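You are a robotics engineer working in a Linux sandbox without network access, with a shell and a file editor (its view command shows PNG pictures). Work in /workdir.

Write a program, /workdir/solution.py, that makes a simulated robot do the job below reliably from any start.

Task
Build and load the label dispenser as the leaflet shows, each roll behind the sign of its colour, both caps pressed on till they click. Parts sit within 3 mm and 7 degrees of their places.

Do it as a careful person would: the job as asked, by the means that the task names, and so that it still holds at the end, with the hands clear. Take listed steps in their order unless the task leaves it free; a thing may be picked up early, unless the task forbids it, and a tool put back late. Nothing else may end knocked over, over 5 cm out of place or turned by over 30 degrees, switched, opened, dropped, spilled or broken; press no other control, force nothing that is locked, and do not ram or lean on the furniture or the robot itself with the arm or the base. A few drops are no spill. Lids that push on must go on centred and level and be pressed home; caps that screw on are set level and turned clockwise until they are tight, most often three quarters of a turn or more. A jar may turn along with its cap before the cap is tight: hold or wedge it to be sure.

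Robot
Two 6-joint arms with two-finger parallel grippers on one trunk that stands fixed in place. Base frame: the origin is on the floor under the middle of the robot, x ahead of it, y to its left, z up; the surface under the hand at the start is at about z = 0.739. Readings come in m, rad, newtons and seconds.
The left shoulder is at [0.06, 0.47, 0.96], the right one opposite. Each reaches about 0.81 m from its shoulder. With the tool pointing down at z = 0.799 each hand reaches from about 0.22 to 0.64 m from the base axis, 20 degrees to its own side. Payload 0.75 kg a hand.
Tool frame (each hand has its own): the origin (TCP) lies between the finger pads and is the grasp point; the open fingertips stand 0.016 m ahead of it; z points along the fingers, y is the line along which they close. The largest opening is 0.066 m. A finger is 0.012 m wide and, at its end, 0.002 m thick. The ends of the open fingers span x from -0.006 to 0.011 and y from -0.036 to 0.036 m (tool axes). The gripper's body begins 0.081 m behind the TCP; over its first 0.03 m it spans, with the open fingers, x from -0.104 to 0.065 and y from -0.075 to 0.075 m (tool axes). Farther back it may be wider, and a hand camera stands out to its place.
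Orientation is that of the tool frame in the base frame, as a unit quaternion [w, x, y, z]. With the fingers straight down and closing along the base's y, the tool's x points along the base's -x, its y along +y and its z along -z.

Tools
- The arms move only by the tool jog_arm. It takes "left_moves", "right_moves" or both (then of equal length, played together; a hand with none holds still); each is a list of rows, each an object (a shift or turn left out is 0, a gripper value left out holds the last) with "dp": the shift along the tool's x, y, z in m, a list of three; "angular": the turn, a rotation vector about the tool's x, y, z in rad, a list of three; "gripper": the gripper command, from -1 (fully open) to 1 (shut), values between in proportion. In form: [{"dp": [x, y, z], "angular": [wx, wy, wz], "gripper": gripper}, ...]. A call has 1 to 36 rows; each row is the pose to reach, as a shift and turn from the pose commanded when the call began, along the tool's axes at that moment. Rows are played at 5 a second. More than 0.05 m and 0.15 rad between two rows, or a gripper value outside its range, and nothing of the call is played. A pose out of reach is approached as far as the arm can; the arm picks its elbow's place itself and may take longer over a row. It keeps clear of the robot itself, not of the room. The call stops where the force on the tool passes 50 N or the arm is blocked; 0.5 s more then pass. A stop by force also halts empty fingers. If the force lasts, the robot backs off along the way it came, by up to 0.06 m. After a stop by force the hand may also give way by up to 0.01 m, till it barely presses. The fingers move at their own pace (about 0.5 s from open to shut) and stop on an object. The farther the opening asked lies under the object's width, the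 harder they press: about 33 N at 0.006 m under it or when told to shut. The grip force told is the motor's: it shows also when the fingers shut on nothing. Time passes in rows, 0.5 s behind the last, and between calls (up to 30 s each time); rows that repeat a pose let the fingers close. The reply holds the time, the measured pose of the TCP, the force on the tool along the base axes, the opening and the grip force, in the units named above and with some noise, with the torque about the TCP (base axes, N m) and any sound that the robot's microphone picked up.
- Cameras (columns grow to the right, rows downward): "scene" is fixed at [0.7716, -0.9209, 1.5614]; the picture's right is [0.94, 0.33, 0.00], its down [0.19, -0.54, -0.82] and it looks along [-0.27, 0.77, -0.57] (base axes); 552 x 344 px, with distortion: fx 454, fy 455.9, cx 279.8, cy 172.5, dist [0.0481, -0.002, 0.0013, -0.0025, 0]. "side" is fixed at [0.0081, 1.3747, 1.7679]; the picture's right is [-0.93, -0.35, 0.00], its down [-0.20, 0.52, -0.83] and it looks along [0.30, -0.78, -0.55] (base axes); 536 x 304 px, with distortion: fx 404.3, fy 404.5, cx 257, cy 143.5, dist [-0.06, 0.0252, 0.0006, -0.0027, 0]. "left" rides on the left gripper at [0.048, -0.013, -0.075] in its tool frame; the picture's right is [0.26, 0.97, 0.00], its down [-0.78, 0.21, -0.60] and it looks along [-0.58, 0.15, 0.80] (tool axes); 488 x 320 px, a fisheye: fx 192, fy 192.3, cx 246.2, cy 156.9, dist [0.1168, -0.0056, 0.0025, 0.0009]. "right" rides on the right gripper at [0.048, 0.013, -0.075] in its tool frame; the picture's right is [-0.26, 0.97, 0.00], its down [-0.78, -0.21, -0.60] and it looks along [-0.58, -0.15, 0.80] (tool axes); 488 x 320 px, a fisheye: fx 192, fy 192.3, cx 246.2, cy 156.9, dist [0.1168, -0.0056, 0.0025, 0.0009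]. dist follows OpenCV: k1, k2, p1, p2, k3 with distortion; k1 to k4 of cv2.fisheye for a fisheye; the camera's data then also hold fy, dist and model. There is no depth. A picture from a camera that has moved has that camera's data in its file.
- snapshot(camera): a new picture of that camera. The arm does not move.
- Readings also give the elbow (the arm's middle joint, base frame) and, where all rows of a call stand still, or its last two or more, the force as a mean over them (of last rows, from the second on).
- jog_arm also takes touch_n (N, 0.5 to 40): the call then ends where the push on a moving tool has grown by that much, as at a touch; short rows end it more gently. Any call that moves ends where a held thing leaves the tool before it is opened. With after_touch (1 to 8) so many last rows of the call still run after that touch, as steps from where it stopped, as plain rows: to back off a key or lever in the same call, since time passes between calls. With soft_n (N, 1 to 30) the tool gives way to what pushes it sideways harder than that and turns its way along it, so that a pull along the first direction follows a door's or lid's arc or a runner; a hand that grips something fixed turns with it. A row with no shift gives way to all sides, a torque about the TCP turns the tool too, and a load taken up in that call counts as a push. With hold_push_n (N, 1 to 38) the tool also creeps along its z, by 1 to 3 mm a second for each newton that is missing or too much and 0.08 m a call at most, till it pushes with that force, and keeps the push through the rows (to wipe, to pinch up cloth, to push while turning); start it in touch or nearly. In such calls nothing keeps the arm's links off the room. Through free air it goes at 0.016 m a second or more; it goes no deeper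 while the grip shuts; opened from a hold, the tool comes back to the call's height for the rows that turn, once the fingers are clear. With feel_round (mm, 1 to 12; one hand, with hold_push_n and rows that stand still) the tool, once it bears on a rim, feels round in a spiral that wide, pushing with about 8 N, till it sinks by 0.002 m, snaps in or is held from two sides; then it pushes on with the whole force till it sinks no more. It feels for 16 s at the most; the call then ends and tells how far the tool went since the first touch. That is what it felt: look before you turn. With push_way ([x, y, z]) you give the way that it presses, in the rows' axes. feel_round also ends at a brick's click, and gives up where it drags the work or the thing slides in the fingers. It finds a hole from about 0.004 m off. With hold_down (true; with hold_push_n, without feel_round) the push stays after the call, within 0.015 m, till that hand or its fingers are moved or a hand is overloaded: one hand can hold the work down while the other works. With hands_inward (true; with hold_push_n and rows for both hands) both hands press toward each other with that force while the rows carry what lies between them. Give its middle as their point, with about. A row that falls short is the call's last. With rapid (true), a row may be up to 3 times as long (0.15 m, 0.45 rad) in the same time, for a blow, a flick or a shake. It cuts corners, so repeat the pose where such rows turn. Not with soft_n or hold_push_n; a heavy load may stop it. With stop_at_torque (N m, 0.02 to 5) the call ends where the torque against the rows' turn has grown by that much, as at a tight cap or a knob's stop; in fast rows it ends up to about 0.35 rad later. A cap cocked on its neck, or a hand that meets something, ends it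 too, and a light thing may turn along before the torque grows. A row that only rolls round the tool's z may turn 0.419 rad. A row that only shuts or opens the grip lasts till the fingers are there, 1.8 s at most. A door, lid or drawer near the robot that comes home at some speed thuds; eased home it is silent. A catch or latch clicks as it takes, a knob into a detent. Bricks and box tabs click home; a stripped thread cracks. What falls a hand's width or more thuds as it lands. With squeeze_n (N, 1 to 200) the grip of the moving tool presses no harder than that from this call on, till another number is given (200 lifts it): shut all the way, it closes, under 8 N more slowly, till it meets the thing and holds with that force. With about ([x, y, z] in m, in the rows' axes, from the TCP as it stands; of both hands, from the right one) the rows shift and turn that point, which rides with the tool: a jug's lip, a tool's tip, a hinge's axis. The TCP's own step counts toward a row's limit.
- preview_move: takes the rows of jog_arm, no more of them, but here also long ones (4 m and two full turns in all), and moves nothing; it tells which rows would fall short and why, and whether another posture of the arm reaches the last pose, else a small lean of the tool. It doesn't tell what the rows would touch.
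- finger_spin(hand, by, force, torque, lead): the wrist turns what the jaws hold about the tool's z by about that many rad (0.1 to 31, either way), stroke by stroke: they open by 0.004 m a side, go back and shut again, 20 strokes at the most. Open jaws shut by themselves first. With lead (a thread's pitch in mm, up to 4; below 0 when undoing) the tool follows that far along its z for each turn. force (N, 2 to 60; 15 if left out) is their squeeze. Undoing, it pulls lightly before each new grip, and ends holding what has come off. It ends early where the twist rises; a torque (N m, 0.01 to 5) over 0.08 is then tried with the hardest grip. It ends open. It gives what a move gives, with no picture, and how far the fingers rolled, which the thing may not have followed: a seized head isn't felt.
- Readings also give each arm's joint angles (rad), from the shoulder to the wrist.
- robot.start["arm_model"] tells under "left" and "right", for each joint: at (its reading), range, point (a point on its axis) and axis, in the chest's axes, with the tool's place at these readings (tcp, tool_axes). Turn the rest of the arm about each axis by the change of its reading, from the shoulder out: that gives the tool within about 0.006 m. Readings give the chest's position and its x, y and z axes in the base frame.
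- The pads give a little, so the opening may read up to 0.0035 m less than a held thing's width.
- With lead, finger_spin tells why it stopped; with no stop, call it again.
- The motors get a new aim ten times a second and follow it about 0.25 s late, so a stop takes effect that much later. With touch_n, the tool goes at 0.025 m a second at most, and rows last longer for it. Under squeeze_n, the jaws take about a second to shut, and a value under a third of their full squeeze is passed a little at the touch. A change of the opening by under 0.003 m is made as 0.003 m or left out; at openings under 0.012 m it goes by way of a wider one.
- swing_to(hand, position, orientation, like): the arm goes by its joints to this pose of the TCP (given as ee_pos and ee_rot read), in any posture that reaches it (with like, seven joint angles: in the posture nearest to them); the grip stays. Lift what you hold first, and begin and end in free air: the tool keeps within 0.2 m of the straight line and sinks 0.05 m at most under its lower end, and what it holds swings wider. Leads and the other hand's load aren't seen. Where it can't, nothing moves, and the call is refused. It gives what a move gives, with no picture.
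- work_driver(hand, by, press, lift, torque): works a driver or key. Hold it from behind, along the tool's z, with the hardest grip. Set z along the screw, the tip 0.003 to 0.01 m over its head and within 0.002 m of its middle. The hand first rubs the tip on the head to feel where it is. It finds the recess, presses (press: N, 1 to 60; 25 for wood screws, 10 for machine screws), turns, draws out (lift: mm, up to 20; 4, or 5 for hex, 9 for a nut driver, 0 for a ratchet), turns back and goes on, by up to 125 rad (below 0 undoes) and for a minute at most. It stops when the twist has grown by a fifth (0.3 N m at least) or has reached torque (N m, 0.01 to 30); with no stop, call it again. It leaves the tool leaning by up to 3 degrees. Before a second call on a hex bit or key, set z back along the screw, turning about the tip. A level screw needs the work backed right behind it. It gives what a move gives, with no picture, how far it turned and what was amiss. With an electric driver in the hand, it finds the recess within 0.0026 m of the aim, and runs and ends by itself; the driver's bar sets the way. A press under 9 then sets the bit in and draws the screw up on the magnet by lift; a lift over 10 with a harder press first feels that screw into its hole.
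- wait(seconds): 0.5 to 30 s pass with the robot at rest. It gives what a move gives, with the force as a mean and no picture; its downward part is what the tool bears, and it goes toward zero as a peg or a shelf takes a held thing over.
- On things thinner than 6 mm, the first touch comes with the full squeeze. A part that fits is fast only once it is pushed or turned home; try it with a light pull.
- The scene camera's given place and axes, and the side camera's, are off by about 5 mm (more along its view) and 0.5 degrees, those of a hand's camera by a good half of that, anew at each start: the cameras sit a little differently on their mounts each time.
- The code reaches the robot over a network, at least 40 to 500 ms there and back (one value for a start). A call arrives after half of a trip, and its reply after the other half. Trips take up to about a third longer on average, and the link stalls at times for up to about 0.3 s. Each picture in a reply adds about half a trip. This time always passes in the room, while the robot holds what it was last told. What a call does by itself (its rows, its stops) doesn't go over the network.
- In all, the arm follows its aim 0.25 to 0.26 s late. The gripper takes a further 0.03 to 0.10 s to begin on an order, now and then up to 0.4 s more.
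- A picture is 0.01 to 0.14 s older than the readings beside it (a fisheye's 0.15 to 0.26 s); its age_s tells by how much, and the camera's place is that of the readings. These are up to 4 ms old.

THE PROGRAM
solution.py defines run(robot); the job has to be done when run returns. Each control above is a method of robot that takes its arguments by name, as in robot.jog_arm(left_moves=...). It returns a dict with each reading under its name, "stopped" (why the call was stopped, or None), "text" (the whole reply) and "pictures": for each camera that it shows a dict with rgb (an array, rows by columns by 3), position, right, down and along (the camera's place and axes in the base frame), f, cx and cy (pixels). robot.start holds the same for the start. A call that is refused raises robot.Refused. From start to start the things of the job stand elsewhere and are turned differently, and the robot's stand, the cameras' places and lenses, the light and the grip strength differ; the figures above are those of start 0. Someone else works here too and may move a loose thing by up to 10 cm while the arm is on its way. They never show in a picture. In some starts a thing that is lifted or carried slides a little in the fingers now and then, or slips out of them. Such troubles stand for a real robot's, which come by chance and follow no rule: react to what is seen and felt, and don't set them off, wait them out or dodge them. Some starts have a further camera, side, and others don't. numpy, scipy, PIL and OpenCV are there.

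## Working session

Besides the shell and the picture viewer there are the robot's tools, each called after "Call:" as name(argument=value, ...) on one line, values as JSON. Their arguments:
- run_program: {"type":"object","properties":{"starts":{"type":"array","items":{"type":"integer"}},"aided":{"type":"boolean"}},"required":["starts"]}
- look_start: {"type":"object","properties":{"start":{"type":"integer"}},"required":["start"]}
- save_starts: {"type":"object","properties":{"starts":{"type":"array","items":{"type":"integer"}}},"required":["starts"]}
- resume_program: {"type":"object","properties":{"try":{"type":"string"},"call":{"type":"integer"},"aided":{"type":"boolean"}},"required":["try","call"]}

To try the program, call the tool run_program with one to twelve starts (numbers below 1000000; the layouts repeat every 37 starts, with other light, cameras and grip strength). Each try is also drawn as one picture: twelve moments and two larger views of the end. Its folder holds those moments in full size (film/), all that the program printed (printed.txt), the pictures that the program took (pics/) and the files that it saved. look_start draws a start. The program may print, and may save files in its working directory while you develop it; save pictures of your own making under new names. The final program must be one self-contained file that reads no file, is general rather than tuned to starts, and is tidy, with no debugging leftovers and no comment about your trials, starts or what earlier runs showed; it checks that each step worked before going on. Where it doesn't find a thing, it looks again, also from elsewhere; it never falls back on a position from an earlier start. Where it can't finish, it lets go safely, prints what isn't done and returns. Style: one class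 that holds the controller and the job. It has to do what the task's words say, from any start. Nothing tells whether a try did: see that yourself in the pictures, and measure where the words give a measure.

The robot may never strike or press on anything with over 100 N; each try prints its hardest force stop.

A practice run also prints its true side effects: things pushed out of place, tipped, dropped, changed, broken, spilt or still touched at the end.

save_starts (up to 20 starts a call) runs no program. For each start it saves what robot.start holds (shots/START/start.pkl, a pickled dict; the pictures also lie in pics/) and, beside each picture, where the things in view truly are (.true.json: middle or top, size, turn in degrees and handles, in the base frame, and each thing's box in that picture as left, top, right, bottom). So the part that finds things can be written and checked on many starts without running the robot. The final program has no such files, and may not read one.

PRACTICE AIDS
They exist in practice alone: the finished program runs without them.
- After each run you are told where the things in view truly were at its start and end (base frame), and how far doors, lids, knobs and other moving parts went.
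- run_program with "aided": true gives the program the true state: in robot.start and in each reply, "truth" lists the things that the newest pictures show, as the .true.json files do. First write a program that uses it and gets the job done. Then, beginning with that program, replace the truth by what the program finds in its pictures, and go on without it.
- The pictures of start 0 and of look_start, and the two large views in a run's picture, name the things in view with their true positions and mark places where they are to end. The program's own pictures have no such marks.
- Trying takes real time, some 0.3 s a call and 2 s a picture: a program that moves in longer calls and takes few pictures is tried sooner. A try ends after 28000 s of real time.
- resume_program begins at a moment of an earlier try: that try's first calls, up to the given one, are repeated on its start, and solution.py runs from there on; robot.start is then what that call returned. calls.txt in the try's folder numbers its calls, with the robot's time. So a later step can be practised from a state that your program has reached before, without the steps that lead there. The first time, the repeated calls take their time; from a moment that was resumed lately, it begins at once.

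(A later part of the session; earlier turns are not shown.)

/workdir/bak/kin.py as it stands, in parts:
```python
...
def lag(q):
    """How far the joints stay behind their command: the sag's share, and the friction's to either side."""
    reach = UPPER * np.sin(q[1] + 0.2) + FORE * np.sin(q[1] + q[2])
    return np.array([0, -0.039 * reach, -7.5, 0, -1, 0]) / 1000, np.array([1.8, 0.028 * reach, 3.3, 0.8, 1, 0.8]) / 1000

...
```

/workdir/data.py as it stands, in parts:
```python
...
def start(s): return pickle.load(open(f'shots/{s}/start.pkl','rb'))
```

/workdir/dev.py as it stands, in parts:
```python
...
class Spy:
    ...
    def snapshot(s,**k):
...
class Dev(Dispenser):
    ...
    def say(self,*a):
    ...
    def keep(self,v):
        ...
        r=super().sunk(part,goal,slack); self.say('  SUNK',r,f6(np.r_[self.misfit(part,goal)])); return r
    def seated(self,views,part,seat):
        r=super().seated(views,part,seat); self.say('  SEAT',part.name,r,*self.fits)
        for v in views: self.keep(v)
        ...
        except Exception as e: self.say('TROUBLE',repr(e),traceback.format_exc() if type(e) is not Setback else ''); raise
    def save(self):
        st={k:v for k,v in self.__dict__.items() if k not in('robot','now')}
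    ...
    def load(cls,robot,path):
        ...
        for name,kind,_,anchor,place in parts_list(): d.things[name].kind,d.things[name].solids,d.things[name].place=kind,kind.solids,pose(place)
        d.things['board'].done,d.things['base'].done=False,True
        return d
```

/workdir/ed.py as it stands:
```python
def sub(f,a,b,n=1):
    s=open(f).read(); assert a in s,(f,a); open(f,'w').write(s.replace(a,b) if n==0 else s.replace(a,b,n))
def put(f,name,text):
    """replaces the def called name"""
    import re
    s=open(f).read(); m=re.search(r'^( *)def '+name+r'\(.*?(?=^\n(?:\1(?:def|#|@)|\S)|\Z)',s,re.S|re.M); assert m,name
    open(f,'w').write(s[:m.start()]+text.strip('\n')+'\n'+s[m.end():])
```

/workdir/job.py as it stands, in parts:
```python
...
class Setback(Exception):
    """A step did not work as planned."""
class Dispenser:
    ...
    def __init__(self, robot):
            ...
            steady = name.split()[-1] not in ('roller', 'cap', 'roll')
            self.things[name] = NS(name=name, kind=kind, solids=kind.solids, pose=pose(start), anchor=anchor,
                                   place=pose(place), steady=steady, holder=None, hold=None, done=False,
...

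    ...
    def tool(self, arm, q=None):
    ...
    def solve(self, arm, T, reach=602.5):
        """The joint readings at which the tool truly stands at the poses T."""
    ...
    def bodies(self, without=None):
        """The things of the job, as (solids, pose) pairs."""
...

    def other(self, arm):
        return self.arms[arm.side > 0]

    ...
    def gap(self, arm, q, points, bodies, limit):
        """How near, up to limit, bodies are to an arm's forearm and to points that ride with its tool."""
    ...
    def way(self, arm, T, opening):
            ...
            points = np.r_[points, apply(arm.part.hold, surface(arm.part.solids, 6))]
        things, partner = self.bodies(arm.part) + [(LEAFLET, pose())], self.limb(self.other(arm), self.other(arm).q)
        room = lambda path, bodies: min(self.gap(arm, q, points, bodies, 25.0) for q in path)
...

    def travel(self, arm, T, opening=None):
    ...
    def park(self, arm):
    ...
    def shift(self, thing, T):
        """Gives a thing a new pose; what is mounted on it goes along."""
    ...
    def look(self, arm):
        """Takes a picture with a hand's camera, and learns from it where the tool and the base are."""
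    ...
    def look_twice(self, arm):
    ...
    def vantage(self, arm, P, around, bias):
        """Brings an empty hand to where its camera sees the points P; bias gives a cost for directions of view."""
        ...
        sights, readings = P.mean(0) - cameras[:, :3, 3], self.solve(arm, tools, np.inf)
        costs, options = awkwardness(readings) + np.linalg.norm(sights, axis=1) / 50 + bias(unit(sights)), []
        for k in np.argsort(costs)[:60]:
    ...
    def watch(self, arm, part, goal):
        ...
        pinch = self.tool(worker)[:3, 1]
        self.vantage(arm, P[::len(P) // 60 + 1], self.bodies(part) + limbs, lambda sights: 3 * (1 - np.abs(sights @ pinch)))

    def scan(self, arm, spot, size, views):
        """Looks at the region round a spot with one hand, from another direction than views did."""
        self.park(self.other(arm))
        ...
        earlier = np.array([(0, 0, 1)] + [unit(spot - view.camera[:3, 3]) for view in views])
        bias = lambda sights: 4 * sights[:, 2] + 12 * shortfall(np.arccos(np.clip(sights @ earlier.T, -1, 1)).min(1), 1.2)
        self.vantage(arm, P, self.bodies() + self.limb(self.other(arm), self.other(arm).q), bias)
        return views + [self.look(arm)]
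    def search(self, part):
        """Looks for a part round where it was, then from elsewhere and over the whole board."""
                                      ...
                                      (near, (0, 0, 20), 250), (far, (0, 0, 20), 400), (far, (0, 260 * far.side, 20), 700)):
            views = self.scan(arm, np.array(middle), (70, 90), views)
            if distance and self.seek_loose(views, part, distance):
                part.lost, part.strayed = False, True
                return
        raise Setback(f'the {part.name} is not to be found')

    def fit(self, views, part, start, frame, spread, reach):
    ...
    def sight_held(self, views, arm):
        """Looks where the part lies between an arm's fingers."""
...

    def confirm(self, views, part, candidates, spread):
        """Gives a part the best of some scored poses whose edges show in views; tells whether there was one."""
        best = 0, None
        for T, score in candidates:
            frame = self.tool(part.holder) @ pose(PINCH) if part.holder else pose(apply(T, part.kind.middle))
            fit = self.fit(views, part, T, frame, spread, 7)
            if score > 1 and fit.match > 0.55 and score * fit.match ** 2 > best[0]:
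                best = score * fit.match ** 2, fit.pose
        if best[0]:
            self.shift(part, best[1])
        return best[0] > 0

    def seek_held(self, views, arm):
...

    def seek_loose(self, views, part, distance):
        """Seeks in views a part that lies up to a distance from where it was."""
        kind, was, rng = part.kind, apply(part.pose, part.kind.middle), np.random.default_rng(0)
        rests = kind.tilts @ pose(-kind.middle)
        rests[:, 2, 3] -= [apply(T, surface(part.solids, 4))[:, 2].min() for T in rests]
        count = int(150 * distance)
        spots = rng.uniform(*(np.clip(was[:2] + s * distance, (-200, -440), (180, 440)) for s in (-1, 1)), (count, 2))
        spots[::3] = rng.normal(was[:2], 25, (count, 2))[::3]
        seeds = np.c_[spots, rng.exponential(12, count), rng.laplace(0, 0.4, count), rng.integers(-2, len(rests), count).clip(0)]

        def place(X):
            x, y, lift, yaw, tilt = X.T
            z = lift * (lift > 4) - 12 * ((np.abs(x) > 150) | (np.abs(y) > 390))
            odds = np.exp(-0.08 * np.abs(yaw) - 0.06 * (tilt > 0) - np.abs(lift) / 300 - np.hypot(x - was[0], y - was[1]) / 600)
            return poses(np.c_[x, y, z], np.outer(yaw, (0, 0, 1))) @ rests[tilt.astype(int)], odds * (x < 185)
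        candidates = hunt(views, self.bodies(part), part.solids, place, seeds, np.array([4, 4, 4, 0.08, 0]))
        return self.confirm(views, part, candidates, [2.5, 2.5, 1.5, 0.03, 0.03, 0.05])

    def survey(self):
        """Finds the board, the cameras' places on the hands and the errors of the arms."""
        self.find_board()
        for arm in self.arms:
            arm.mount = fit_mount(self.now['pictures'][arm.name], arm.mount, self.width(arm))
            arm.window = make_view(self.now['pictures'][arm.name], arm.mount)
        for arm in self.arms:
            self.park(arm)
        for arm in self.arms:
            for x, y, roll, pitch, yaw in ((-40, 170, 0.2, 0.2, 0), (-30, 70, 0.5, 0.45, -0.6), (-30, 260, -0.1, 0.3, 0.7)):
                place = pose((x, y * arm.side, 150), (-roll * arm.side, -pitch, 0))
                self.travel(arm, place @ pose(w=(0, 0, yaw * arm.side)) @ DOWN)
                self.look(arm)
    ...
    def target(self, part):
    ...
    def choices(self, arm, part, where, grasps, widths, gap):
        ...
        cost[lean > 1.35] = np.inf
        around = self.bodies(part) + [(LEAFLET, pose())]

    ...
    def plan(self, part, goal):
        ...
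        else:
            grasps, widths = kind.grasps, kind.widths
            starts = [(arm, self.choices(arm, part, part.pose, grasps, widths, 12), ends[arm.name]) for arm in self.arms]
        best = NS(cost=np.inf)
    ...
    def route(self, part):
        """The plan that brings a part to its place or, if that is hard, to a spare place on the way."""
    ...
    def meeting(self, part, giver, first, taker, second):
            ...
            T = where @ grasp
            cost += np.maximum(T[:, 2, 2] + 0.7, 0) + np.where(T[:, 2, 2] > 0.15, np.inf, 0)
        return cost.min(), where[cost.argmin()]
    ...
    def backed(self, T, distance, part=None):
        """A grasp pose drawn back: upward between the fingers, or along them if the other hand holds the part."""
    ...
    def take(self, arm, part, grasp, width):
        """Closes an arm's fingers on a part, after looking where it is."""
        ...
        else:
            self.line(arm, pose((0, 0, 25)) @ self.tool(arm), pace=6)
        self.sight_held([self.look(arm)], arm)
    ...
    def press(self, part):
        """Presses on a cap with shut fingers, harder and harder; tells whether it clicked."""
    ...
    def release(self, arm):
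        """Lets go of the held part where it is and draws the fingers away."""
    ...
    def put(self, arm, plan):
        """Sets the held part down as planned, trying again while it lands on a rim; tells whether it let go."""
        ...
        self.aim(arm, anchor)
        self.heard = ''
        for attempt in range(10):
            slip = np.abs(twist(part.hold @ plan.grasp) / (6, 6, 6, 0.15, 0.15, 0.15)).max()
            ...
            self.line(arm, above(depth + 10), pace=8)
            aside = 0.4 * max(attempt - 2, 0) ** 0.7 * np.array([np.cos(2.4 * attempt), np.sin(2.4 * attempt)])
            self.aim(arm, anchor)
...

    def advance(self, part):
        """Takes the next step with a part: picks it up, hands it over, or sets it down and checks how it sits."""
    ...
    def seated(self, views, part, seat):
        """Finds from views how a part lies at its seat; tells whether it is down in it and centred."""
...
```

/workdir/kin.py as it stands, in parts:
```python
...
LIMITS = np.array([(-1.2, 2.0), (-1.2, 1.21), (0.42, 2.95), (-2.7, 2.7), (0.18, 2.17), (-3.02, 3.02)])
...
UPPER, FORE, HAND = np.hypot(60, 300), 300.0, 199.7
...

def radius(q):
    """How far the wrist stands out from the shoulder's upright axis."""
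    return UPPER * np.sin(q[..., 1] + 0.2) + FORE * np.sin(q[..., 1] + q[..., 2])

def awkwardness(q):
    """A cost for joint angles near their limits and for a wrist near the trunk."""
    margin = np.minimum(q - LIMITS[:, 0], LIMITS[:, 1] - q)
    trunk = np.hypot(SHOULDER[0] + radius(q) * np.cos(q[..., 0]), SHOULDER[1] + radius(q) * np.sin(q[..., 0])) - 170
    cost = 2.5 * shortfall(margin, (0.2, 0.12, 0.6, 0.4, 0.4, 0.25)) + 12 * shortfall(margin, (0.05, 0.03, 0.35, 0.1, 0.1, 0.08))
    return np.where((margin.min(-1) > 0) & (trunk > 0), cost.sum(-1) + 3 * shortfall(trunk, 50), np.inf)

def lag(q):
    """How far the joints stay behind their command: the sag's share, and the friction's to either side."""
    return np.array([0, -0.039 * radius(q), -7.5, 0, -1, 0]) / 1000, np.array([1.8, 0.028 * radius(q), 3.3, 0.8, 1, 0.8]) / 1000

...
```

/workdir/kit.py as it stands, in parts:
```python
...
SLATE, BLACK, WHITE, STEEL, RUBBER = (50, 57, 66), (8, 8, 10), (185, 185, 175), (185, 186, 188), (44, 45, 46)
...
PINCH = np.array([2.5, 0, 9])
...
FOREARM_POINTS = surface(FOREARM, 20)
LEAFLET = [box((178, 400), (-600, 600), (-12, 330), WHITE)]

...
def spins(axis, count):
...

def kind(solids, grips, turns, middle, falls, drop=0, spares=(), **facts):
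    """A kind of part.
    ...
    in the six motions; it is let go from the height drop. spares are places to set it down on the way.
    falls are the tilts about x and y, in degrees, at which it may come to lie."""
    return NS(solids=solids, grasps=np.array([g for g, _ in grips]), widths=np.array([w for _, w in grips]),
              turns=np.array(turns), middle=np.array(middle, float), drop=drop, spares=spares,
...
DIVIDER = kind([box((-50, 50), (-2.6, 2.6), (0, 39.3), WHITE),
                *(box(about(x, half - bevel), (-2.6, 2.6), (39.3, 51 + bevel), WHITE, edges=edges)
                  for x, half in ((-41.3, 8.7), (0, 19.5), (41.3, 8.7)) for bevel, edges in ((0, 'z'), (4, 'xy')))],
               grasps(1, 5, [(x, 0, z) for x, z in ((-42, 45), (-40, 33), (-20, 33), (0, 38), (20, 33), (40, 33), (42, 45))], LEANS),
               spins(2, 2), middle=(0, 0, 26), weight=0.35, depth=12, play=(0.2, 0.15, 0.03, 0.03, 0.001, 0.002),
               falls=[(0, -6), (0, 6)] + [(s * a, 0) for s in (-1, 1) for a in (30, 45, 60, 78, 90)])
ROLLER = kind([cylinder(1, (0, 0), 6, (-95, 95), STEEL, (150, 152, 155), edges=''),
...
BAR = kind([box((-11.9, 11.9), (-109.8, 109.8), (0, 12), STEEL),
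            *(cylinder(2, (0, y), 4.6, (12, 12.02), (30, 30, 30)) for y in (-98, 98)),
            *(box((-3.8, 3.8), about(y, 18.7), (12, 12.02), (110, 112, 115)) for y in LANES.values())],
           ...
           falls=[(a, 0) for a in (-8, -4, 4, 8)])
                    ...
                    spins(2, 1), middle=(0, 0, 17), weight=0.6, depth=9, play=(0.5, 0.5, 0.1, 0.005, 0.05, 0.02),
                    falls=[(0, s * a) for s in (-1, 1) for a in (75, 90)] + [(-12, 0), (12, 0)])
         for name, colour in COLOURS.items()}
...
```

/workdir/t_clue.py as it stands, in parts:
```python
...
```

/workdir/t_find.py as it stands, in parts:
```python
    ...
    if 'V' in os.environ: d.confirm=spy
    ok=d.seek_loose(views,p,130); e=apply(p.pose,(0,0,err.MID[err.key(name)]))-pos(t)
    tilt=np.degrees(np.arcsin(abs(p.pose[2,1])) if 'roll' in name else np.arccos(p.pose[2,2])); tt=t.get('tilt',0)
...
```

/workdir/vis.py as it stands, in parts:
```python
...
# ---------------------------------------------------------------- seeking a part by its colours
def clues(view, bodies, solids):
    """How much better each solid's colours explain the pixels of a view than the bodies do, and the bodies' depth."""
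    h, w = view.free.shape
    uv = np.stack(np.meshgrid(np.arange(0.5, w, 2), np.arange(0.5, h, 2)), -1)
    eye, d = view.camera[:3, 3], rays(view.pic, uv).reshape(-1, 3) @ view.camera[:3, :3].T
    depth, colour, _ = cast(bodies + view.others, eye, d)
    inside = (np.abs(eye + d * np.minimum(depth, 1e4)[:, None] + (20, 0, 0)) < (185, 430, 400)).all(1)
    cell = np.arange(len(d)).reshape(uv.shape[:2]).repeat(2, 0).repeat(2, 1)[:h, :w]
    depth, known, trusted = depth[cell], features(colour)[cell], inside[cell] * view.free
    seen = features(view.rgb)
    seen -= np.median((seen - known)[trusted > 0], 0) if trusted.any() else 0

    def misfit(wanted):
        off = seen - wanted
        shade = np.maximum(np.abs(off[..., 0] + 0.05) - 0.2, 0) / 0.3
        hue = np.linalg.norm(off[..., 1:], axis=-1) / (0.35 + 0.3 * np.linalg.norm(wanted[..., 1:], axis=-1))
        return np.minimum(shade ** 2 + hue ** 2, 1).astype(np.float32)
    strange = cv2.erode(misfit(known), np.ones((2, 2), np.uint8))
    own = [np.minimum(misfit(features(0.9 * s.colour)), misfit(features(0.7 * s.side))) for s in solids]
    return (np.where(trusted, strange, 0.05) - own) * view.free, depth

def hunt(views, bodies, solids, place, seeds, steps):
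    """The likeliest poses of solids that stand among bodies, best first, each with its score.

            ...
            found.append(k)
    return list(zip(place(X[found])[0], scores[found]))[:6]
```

View /workdir/v/a.png

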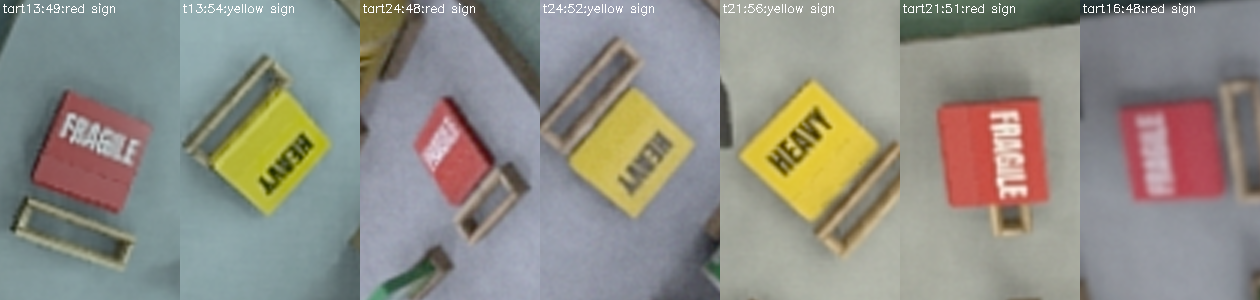

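```bash
cd /workdir && cat > e4.py <<'E'
from ed import *
sub('kin.py','''def radius(q):
    """How far the wrist stands out from the shoulder's upright axis."""
    return UPPER * np.sin(q[..., 1] + 0.2) + FORE * np.sin(q[..., 1] + q[..., 2])

''','')
put('kin.py','awkwardness','''def awkwardness(q):
    """A cost for joint angles near their limits."""
    margin = np.minimum(q - LIMITS[:, 0], LIMITS[:, 1] - q)
    cost = 2.5 * shortfall(margin, (0.2, 0.12, 0.6, 0.4, 0.4, 0.25)) + 12 * shortfall(margin, (0.05, 0.03, 0.35, 0.1, 0.1, 0.08))
    return np.where(margin.min(-1) > 0, cost.sum(-1), np.inf)
''')
sub('kin.py','''    return np.array([0, -0.039 * radius(q), -7.5, 0, -1, 0]) / 1000, np.array([1.8, 0.028 * radius(q),''','''    reach = UPPER * np.sin(q[1] + 0.2) + FORE * np.sin(q[1] + q[2])
    return np.array([0, -0.039 * reach, -7.5, 0, -1, 0]) / 1000, np.array([1.8, 0.028 * reach,''')
sub('kit.py','LEAFLET = ',"DECK = [box((-400, 185), (-650, 650), (0, 835), BLACK), box((-400, 60), (-250, 250), (0, 1500), BLACK)]\nLEAFLET = ")
sub('job.py','''    def other(self, arm):''','''    def obstacles(self, without=None):
        return self.bodies(without) + [(LEAFLET, pose()), (DECK, inv(self.origin))]

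    def other(self, arm):''')
sub('job.py','self.bodies(arm.part) + [(LEAFLET, pose())]','self.obstacles(arm.part)')
sub('job.py','self.bodies(part) + [(LEAFLET, pose())]','self.obstacles(part)')
sub('job.py','self.bodies(part) + limbs','self.obstacles(part) + limbs')
sub('job.py','self.vantage(arm, P, self.bodies() +','self.vantage(arm, P, self.obstacles() +')
sub('job.py','''            cost += np.maximum(T[:, 2, 2] + 0.7, 0) + np.where(T[:, 2, 2] > 0.15, np.inf, 0)''','''            tail = self.origin @ T @ (-104, 0, -115, 1)
            cost += np.maximum(T[:, 2, 2] + 0.7, 0) + np.where((T[:, 2, 2] > 0.15) | (tail[:, 2] < 880), np.inf, 0)''')
put('job.py','confirm','''    def confirm(self, views, part, candidates, spread):
        """Gives a part the best of some scored poses whose edges show in views; tells whether there was one."""
        best = 0, None
        for T, score in candidates:
            frame = self.tool(part.holder) @ pose(PINCH) if part.holder else pose(apply(T, part.kind.middle))
            fit = self.fit(views, part, T, frame, spread, 9)
            if score > 0.7 and fit.match > 0.55 and score * fit.match ** 4 > best[0]:
                best = score * fit.match ** 4, fit.pose
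        if best[0]:
            self.shift(part, best[1])
        return best[0] > 0
''')
put('job.py','seek_loose','''    def seek_loose(self, views, part, distance):
        """Seeks in views a part that stands or lies up to a distance from where it was."""
        kind, was, rng = part.kind, apply(part.pose, part.kind.middle), np.random.default_rng(0)
        rests = kind.tilts @ pose(-kind.middle)
        rests[:, 2, 3] -= [apply(T, surface(part.solids, 4))[:, 2].min() for T in rests]
        count = int(120 * distance)
        spots = rng.uniform(*(np.clip(was[:2] + s * distance, (-200, -440), (180, 440)) for s in (-1, 1)), (count, 2))
        spots[::3] = rng.normal(was[:2], 20, (count, 2))[::3]
        seeds = np.c_[spots, rng.exponential(10, count), rng.laplace(0, 0.3, count), rng.integers(1, len(rests), count)]

        def place(X):
            x, y, lift, yaw, tilt = X.T
            z = lift * (lift > 4) - 12 * ((np.abs(x) > 150) | (np.abs(y) > 390))
            doubt = 0.08 * np.abs(yaw) + 0.2 * (tilt > 0) + np.abs(lift) / 120 + np.hypot(x - was[0], y - was[1]) / 400
            return poses(np.c_[x, y, z], np.outer(yaw, (0, 0, 1))) @ rests[tilt.astype(int)], np.exp(-doubt) * (x < 185)
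        candidates = [found for share in (seeds * (1, 1, 1, 1, 0), seeds)
                      for found in hunt(views, self.bodies(part), part.solids, place, share, np.array([4, 4, 4, 0.08, 0]))]
        tilt = 0.001 if kind is CAP else 0.05
        return self.confirm(views, part, candidates, [3, 3, 2, tilt, tilt, 0.06])

    def read_sign(self, views, sign):
        """Finds which edge of a fallen sign is its top, by the band of lettering under it."""
        band = np.array(list(product([-3], range(-14, 15), range(22, 27))), float)

        def lettering(T):
            pixels = [(view, project(view.pic, apply(inv(view.camera) @ T, band))) for view in views]
            shades = [sample(view.rgb, uv).sum(1).reshape(-1, 5) for view, uv in pixels if sample(view.free, uv).all()]
            return sum(np.sqrt(np.abs(np.diff(shade, axis=0))).mean() for shade in shades)
        sign.pose = max((sign.pose @ pose((0, 0, 17.5)) @ T @ pose((0, 0, -17.5)) for T in spins(0, 4)), key=lettering)
''')
sub('job.py','''                part.lost, part.strayed = False, True
''','''                part.lost, part.strayed = False, True
                if 'sign' in part.name and part.pose[2, 2] < 0.7:
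                    self.read_sign(views, part)
''')
sub('job.py','np.array(middle), (70, 90), views)','np.array(middle), part.solids[0].hi[:2] + max(distance / 3, 43), views)')
sub('vis.py','scores[found]))[:6]','scores[found]))[:5]')
sub('kit.py','falls=[(0, s * a) for s in (-1, 1) for a in (75, 90)] + [(-12, 0), (12, 0)])','falls=[(0, 75), (0, 90), (0, 105), (0, -15), (0, 15), (-12, 0), (12, 0)],\n                    rescues=grasps(1, 36, [(x, 0, z) for x in (-5, -8) for z in (19, 27)], range(-105, -30, 10)))')
sub('kit.py','(30, 45, 60, 78, 90)])','''(30, 45, 60, 78, 90, 103)],
               rescues=[(pose((0, 0, 27.5), (s * np.pi / 2, 0, 0)) @ T, width) for s in (-1, 1)
                        for T, width in grasps(1, 55, [(x, 0, z) for x in (-10, 10) for z in (5, 8)], range(-30, 31, 15))])''')
sub('kit.py','falls, drop=0, spares=(), **facts','falls, rescues=(), drop=0, spares=(), **facts')
sub('kit.py','at which it may come to lie."""','at which it may come to lie, and rescues are grips for then."""')
sub('kit.py','grasps=np.array([g for g, _ in grips]), widths=np.array([w for _, w in grips]),','grasps=np.array([g for g, _ in grips]), widths=np.array([w for _, w in grips]), rescues=rescues,')
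sub('job.py','''            grasps, widths = kind.grasps, kind.widths
''','''            grips = [*zip(kind.grasps, kind.widths), *(kind.rescues if part.pose[2, 2] < 0.9 else ())]
            grasps, widths = (np.array(column) for column in zip(*grips))
''')
sub('job.py','''            self.line(arm, pose((0, 0, 25)) @ self.tool(arm), pace=6)''','''            self.line(arm, pose((0, 0, 55)) @ self.tool(arm), pace=6)''')
E
python3 e4.py; V=1 OMP_NUM_THREADS=1 python3 t_find.py 020; cat t_all.py
```

```text
start13 guide bar [26, 27] True true [-105.4   -3.7   14.4] 0 err [  0.1 -41.4  -2.6] 1 1.8/0.67/40 1.5/0.11/132 1.5/0.41/127 1.2/0.43/128
start16 right cap [33, 34] True true [ -93.6 -273.8    8.8] 0 err [-7.  72.8 -0.3] 90 0.8/1.00/79 0.8/0.99/6 0.8/1.00/81 0.8/0.99/6
start21 divider 1 [10, 11] False true [ 64.9 165.4   8.3] 106 err  0 8.8/0.10/34 8.5/0.12/38 8.4/0.21/32 10.6/0.51/1
start24 green roll [42, 43] True true [  86.3 -189.6   33.2] 17 err [-1.3 -0.3  3.3] 0 6.5/0.15/9 6.2/0.79/2 6.1/0.78/4 5.7/0.78/5
4 bad of 48
from job import *
from data import start
from layouts import board
import time,sys,os
from multiprocessing import Pool
np.set_printoptions(suppress=True,precision=2,linewidth=200)
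WHY=os.environ.get('WHY','#')
def one(s):
    d=Dispenser(NS(start=start(s%37))); c,a=board(s%37)
    if s>=100:
        r=np.random.default_rng(s); c=np.array([r.choice([.375,.555,.555]),r.uniform(-.15,.11),r.uniform(.74,.765)]); a=r.uniform(-.13,.13)
    d.origin=pose(c*1000,(0,0,a)); o=f'{s:3d} {c[0]*1000:.0f} {c[1]*1000:4.0f} {c[2]*1000:.0f} {np.degrees(a):2.0f} |'; t=time.time(); more=''
    def info(tag,arm,p,where,g,gap):
        T=where@g; lever=(inv(g)@np.r_[p.kind.middle,1])[:3]-PINCH
        room=clearance(apply(T,gripper(int(min(p.kind.widths[0]+gap,66))).points),d.bodies(None,p)[:-2])
        return f"\n   {tag} {arm.name[0]} q{d.solve(arm,T)[[1,2,3,4,5]]} lean {np.degrees(np.arccos(-T[2,2])):.0f} cam {T[2,:3]@(48,0,-75):.0f} tq {np.cross(lever,T[2,:3])[1]*p.kind.weight:.0f} room {room:.0f}"*(WHY in p.name)
    for p in d.parts:
        o+=' '; first=True
        while WHY=='#' or WHY in p.name:
            pl=d.route(p)
            if first: o+=f'{pl.cost:.0f}'; first=False
            if pl.cost==np.inf: o+='X'; break
            if not p.holder: more+=info('pick',pl.arm,p,p.pose,pl.grasp,12); p.holder,p.hold,p.width=pl.arm,inv(pl.grasp),pl.width; o+=pl.arm.name[0]
            elif pl.taker:
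                more+=info('give',pl.arm,p,pl.meeting,pl.grasp,6)+info('take',pl.taker,p,pl.meeting,pl.second,6)
                p.holder,p.hold,p.width=pl.taker,inv(pl.second),pl.second_width; o+='H'
            else:
                p.pose=d.things[pl.anchor].pose@pl.place@pl.turn; p.holder=None; more+=info('put ',pl.arm,p,pose((0,0,p.kind.drop))@p.pose,pl.grasp,6)
                if pl.final: break
                o+='S'
        p.pose=d.target(p); p.holder=None
    return c[0],o+f' {time.time()-t:.0f}s'+more
for _,o in sorted(Pool(2).map(one,[int(v) for v in sys.argv[1:]] or range(37))): print(o)
```

```bash
cd /workdir && python3 t_clue.py "020_start13:26:guide bar" "020_start13:27:guide bar" "020_start16:33:right cap" && echo ok
```

```text
ok
```

View /workdir/v/a.png

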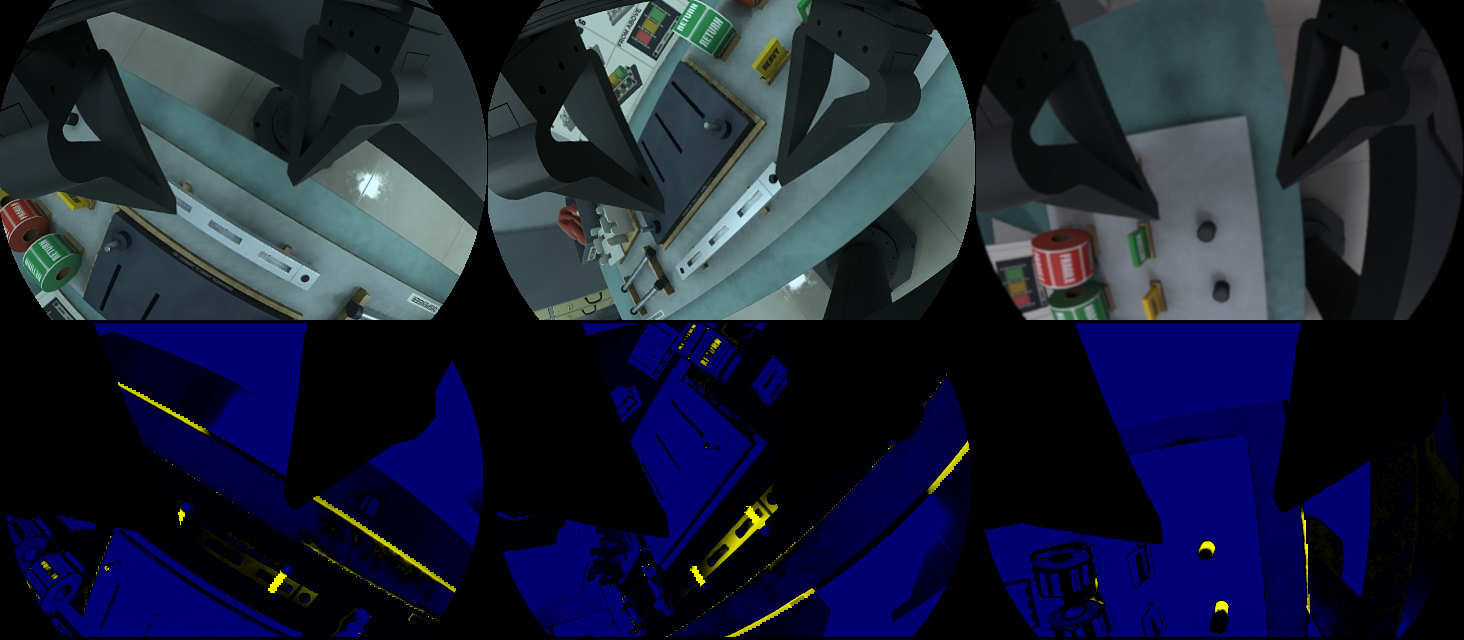

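```bash
cd /workdir && cat > e5.py <<'E'
from ed import *
put('vis.py','clues','''def clues(view, bodies, solids):
    """How much better each solid's colours explain the pixels of a view than the bodies do, and the bodies' depth."""
    h, w = view.free.shape
    uv = np.stack(np.meshgrid(np.arange(0.5, w, 2), np.arange(0.5, h, 2)), -1)
    eye, d = view.camera[:3, 3], rays(view.pic, uv).reshape(-1, 3) @ view.camera[:3, :3].T
    depth, colour, _ = cast(bodies + view.others, eye, d)
    inside = (np.abs(eye + d * np.minimum(depth, 1e4)[:, None] + (10, 0, 0)) < (175, 430, 400)).all(1)
    cell = np.arange(len(d)).reshape(uv.shape[:2]).repeat(2, 0).repeat(2, 1)[:h, :w]
    depth, known, trusted, seen = depth[cell], features(colour)[cell], inside[cell] * view.free, features(view.rgb)
    if trusted.any():
        seen -= np.median((seen - known)[trusted > 0], 0)
        light = cv2.blur(np.clip(seen - known, -0.3, 0.3) * trusted[..., None], (91, 91))
        seen -= light / (cv2.blur(trusted, (91, 91))[..., None] + 0.05)

    def misfit(wanted, darker, brighter):
        off = seen - wanted
        shade = (off[..., 0] - np.clip(off[..., 0], -darker, brighter)) / 0.3
        hue = np.linalg.norm(off[..., 1:], axis=-1) / (0.4 + 0.3 * np.linalg.norm(wanted[..., 1:], axis=-1))
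        return np.minimum(shade ** 2 + hue ** 2, 1).astype(np.float32)
    strange = cv2.erode(misfit(known, 0.2, 0), np.ones((2, 2), np.uint8))
    own = [np.minimum(misfit(features(s.colour), 0.3, 0.2), misfit(features(s.side), 0.55, 0.25)) for s in solids]
    return (np.where(trusted, strange, 0.05) - own) * view.free, depth
''')
sub('job.py','''        tilt = 0.001 if kind is CAP else 0.05
''','''        below = pose((*was[:2], part.home[2, 3]))
        candidates += [(T, candidates[0][1]) for T in (part.home, below)]
        tilt = 0.001 if kind is CAP else 0.05
''')
sub('job.py','pose=pose(start), anchor','pose=pose(start), home=pose(start), anchor')
E
python3 e5.py; grep -c "def misfit" vis.py; V=1 OMP_NUM_THREADS=1 python3 t_find.py 020
```

```text
1
start21 divider 1 [10, 11] True true [ 64.9 165.4   8.3] 106 err [ 0.1 -1.8  1. ] 72 13.8/0.16/36 13.4/0.16/33 14.9/0.35/11 14.4/0.22/14
start24 green roll [42, 43] True true [  86.3 -189.6   33.2] 17 err [-1.2 -0.1  3.2] 0 8.7/0.79/3 8.3/0.15/9 8.1/0.78/3 7.8/0.21/7
2 bad of 48
```

```bash
cd /workdir && cat > e6.py <<'E'
from ed import *
sub('job.py','''        below = pose((*was[:2], part.home[2, 3]))
        candidates += [(T, candidates[0][1]) for T in (part.home, below)]
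''','''        flip = pose(2 * kind.middle, (0, np.pi, 0))
        candidates += [(T @ flip, score) for T, score in candidates if T[2, 2] < 0.5 and (kind is DIVIDER or kind is CAP)]
        candidates += [(T, candidates[0][1]) for T in (part.home, self.target(part), pose((*was[:2], part.home[2, 3])))
                       if np.hypot(*(T[:2, 3] - was[:2])) < 60]
''')
s=open('job.py').read(); s=s[:s.index('    def advance(self')]+'''    def check(self, views, part, seat):
        """Finds from views how a part lies at its seat."""
        snug = self.fit(views, part, seat, seat, part.kind.play, 8)
        loose = self.fit(views, part, seat, seat, [2, 3, 4, 0.04, 0.04, 0.03], 14)
        part.strayed = loose.match > snug.match + 0.15
        part.lost = max(snug.match, loose.match - 0.15) < 0.45
        self.shift(part, (loose if part.strayed else snug).pose)

    def placed(self, part, slack):
        """Whether a part is down in its place; one that can slide along the dispenser may be off by slack."""
        shift, turn = self.misfit(part, self.target(part))
        limits = (4, slack if 'roll' in part.name else 4, 3.5)
        return not part.lost and not part.holder and (np.abs(shift) < limits).all() and np.linalg.norm(turn) < 0.1

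    # ------------------------------------------------------------ the whole job
    def advance(self, part):
        """Takes the next step with a part: picks it up, hands it over, or sets it down and checks how it sits."""
        plan = self.route(part)
        if plan.cost == np.inf:
            raise Setback(f'no hand can bring the {part.name} to its place')
        arm = plan.arm
        self.park(self.other(arm))
        if not part.holder:
            self.take(arm, part, plan.grasp, plan.width)
        elif plan.taker:
            self.travel(arm, plan.meeting @ plan.grasp)
            self.sight_held([self.look(arm)], arm)
            self.take(plan.taker, part, plan.second, plan.second_width)
        elif self.put(arm, plan):
            self.check(self.look_twice(arm), part, self.things[plan.anchor].pose @ plan.place)

    def recover(self, part):
        """Draws empty hands back after a setback; a part that no hand holds has to be found anew."""
        part.lost, part.steady = not part.holder, False
        if part.lost:
            floor = self.target(part)[2, 3] if np.abs(part.pose[:2, 3] - (40, 0)).max() < 110 else part.home[2, 3]
            part.pose = pose((0, 0, min(floor - part.pose[2, 3], 0))) @ part.pose
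        for arm in self.arms:
            if not arm.part and self.gap(arm, arm.q, gripper(round(self.width(arm))).points, self.bodies(), 20.0) < 20:
                self.line(arm, self.backed(self.tool(arm), 45, part), pace=8, learn=False)

    def mount(self, part):
        """Works on a part until it is in its place and, if it is a cap, has clicked."""
        self.heard, setbacks, upset = '', 0, False
        for step in range(24):
            try:
                if upset:
                    upset = False
                    self.recover(part)
                elif part.lost:
                    self.search(part)
                elif self.placed(part, 1.8 if step < 6 else 2.6) and (
                        part.kind is not CAP or 'snap' in self.heard or self.press(part) or self.press(part)):
                    part.done, part.steady = True, part.kind is DIVIDER or part.kind is BAR
                    return
                else:
                    self.advance(part)
            except (Setback, self.robot.Refused):
                setbacks, upset = setbacks + 1, True
                if setbacks > 5:
                    raise
        raise Setback(f'the {part.name} does not stay in its place')

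    def inspect(self):
        """Looks the dispenser over, from more sides while any part seems amiss; such parts count as not done."""
        views, amiss = [], self.parts
        for arms in (self.arms, self.arms[::-1]):
            for arm in arms:
                views = self.scan(arm, apply(self.things['base'].pose, (-10, 0, 60)), (60, 110), views, 0.7)
            for part in amiss:
                self.check(views, part, self.target(part))
            amiss = [part for part in amiss if not self.placed(part, 2.8)]
            if not amiss:
                break
        for part in amiss:
            part.done = part.steady = False

    def set_aside(self, arm):
        """Sets the held part down on a free spot of the board, or else where it is."""
        part, options = arm.part, []
        P = apply(part.pose, surface(part.solids, 6))
        foot = np.r_[P.mean(0)[:2], P[:, 2].min()]
        spots = [pose(np.r_[x, y, z] - foot) @ part.pose for x, y, z in product(range(-120, 121, 15), range(-360, 361, 20), (2, 18))]
        for where in spots:
            T = where @ inv(part.hold)
            cost = awkwardness(self.solve(arm, T, np.inf)) + where[2, 3] + np.linalg.norm(where[:3, 3] - part.home[:3, 3]) / 30
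            points = np.r_[apply(where @ inv(part.pose), P), apply(T, gripper(round(self.width(arm) + 8)).points)]
            if cost < min(options, default=[np.inf])[0] and clearance(points, self.obstacles(part)) > 1:
                options = [(cost, T)]
        for _, T in options:
            self.park(self.other(arm))
            self.travel(arm, pose((0, 0, 60)) @ T)
            self.line(arm, T, pace=6)
        self.release(arm)

    def build(self):
        self.survey()
        for part in self.parts:
            self.mount(part)
        for _ in range(2):
            self.inspect()
            amiss = [part for part in self.parts if not part.done]
            if not amiss or not all(part.name.endswith(('roll', 'sign')) for part in amiss):
                return
            for part in amiss:
                self.mount(part)

    def work(self):
        """Does the job, leaves the hands empty and clear, and tells what is not done."""
        self.attempt(self.build)
        for arm in self.arms:
            if arm.part:
                self.attempt(self.set_aside, arm)
        for arm in self.arms:
            self.attempt(self.park, arm)
        missing = [part.name for part in self.parts if not part.done]
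        print('Not done: ' + ', '.join(missing) + '.' if missing else 'The dispenser is built and loaded.')

    def attempt(self, step, *arguments):
        try:
            step(*arguments)
        except (Setback, self.robot.Refused) as setback:
            print(f'Given up: {setback}.')
'''
open('job.py','w').write(s)
sub('job.py','''    def scan(self, arm, spot, size, views):
        """Looks at the region round a spot with one hand, from another direction than views did."""''','''    def scan(self, arm, spot, size, views, rise=1.15):
        """Adds to views one of the region round a spot, from another direction and about that steep."""''')
sub('job.py','bias = lambda sights: 4 * sights[:, 2] + 12 * shortfall(np.arccos(np.clip(sights @ earlier.T, -1, 1)).min(1), 1.2)','''bias = lambda sights: (4 * np.abs(sights[:, 2] + np.sin(rise))
                               + 12 * shortfall(np.arccos(np.clip(sights @ earlier.T, -1, 1)).min(1), 1.3))''')
sub('job.py','''                    self.read_sign(views, part)
''','''                    self.read_sign(views, part)
                if np.linalg.norm(self.misfit(part, self.target(part))[0]) < 6:
                    self.check(views, part, self.target(part))
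''')
sub('job.py',"        self.heard = ''\n        for attempt in range(10):","        self.heard = ''\n        for attempt in range(6):")
sub('job.py','aside = 0.4 * max(attempt - 2, 0) ** 0.7','aside = 0.6 * max(attempt - 2, 0) ** 0.7')
put('dev.py','seated','''    def check(self,views,part,seat):
        super().check(views,part,seat); self.say('  SEAT',part.name,self.placed(part,1.8),*self.fits)
        for v in views: self.keep(v)
''') if 0 else sub('dev.py',"""    def seated(self,views,part,seat):
        r=super().seated(views,part,seat); self.say('  SEAT',part.name,r,*self.fits)""","""    def check(self,views,part,seat):
        r=super().check(views,part,seat); self.say('  SEAT',part.name,self.placed(part,1.8),*self.fits)""")
sub('dev.py',"    def save(self):","""    def inspect(self):
        self.save(); self.say('INSPECT'); super().inspect(); self.say('INSPECTED',[p.name for p in self.parts if not p.done])
    def save(self):""")
sub('dev.py',"d.things['board'].done,d.things['base'].done=False,True","for name,_,start,*_ in parts_list(): d.things[name].home=pose(start)")
E
python3 e6.py
cat > devrun.py <<'E'
import sys; sys.path.insert(0,'/workdir')
from dev import *
def run(robot):
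    if robot.start['t']>1: d=Dev.load(robot,'/workdir/runs/'+open('/workdir/resume.txt').read().strip()); d.survey=lambda:0
    else: d=Dev(robot)
    d.work(); d.robot.snapshot(camera='scene'); print('cpu',round(time.process_time()))
E
cp solution.py dropper.py; cp devrun.py solution.py; sed -i 's/d.bodies(None,p)\[:-2\]/d.bodies(p)/' t_all.py; OMP_NUM_THREADS=1 python3 t_all.py 1 3 16 18 19 21 23 29 100 101 102 103 104 105
```

```text
101 375  -57 760  1 | 9lH 9lH 1l 0l 2l 1l 0r 3r 3r 1r 3r 2r 0r 0r 0r 9s
105 375  108 742  0 | 0l 0l 0l 0l 1l 0l 0l 4l 2r 4rH 7rH 6r 5r 1l 0r 11s
  1 383  -49 747 -5 | 9lH 5l 1l 0l 2l 1l 0r 4r 3r 0r 4r 2r 0r 0r 0r 9s
  3 395  -63 756 -4 | 9lH 9lH 2l 0l 3l 1l 0r 4r 3r 1r 4r 2r 0r 0r 0r 9s
 23 396   88 759  2 | 1l 0l 0l 0l 0l 0l 0l 5l 2r 4rH 7rH 5r 5r 2r 0r 10s
 21 408   26 761 -2 | 6l 1l 0l 0l 1l 0l 0l 7r 2r 3r 7rH 3r 2r 0r 0r 9s
 16 412  -53 760  7 | 9lH 9lH 2l 0l 3l 1l 0r 4r 2r 1r 5r 2r 0r 0r 0r 10s
 18 511  -82 744 -4 | 6lH 9lH 7lH 6l 14lSr 7l 1r 6r 2r 2r 8r 3r 1r 0r 0r 15s
 19 529  -59 749 -4 | 6lH 6lH 7lH 6l 14lSr 5l 2r 7r 2r 3r 14r 4r 3r 1r 0r 14s
 29 534   30 762  5 | 7lH 8lH 4l 1l 4l 1l 3l 11r 4r 8rH 12rH 10r 9rH 4r 2r 7s
100 555    5 747 -7 | 7lH 10lH 8l 3l 33lH 2l 6r 18r 4r 9rH 13rH 9r 9rH 3r 1r 24s
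102 555    2 761 -3 | 7lH 8lH 8l 3l 23l 3l 7r 11r 4r 10rH 27rH 9r 9rH 4r 1r 20s
103 555  -92 745  5 | 7lH 6lH 7lH 8lH 26lHSr 43lH 2r 6r 2r 3r 11r 5r 3r 0r 0r 42s
104 555   30 745 -6 | 7lH 13l 5l 2l 7l 2l 6l 15l 4r 7rH 12rH 12r 9rH 5r 2r 6s
```

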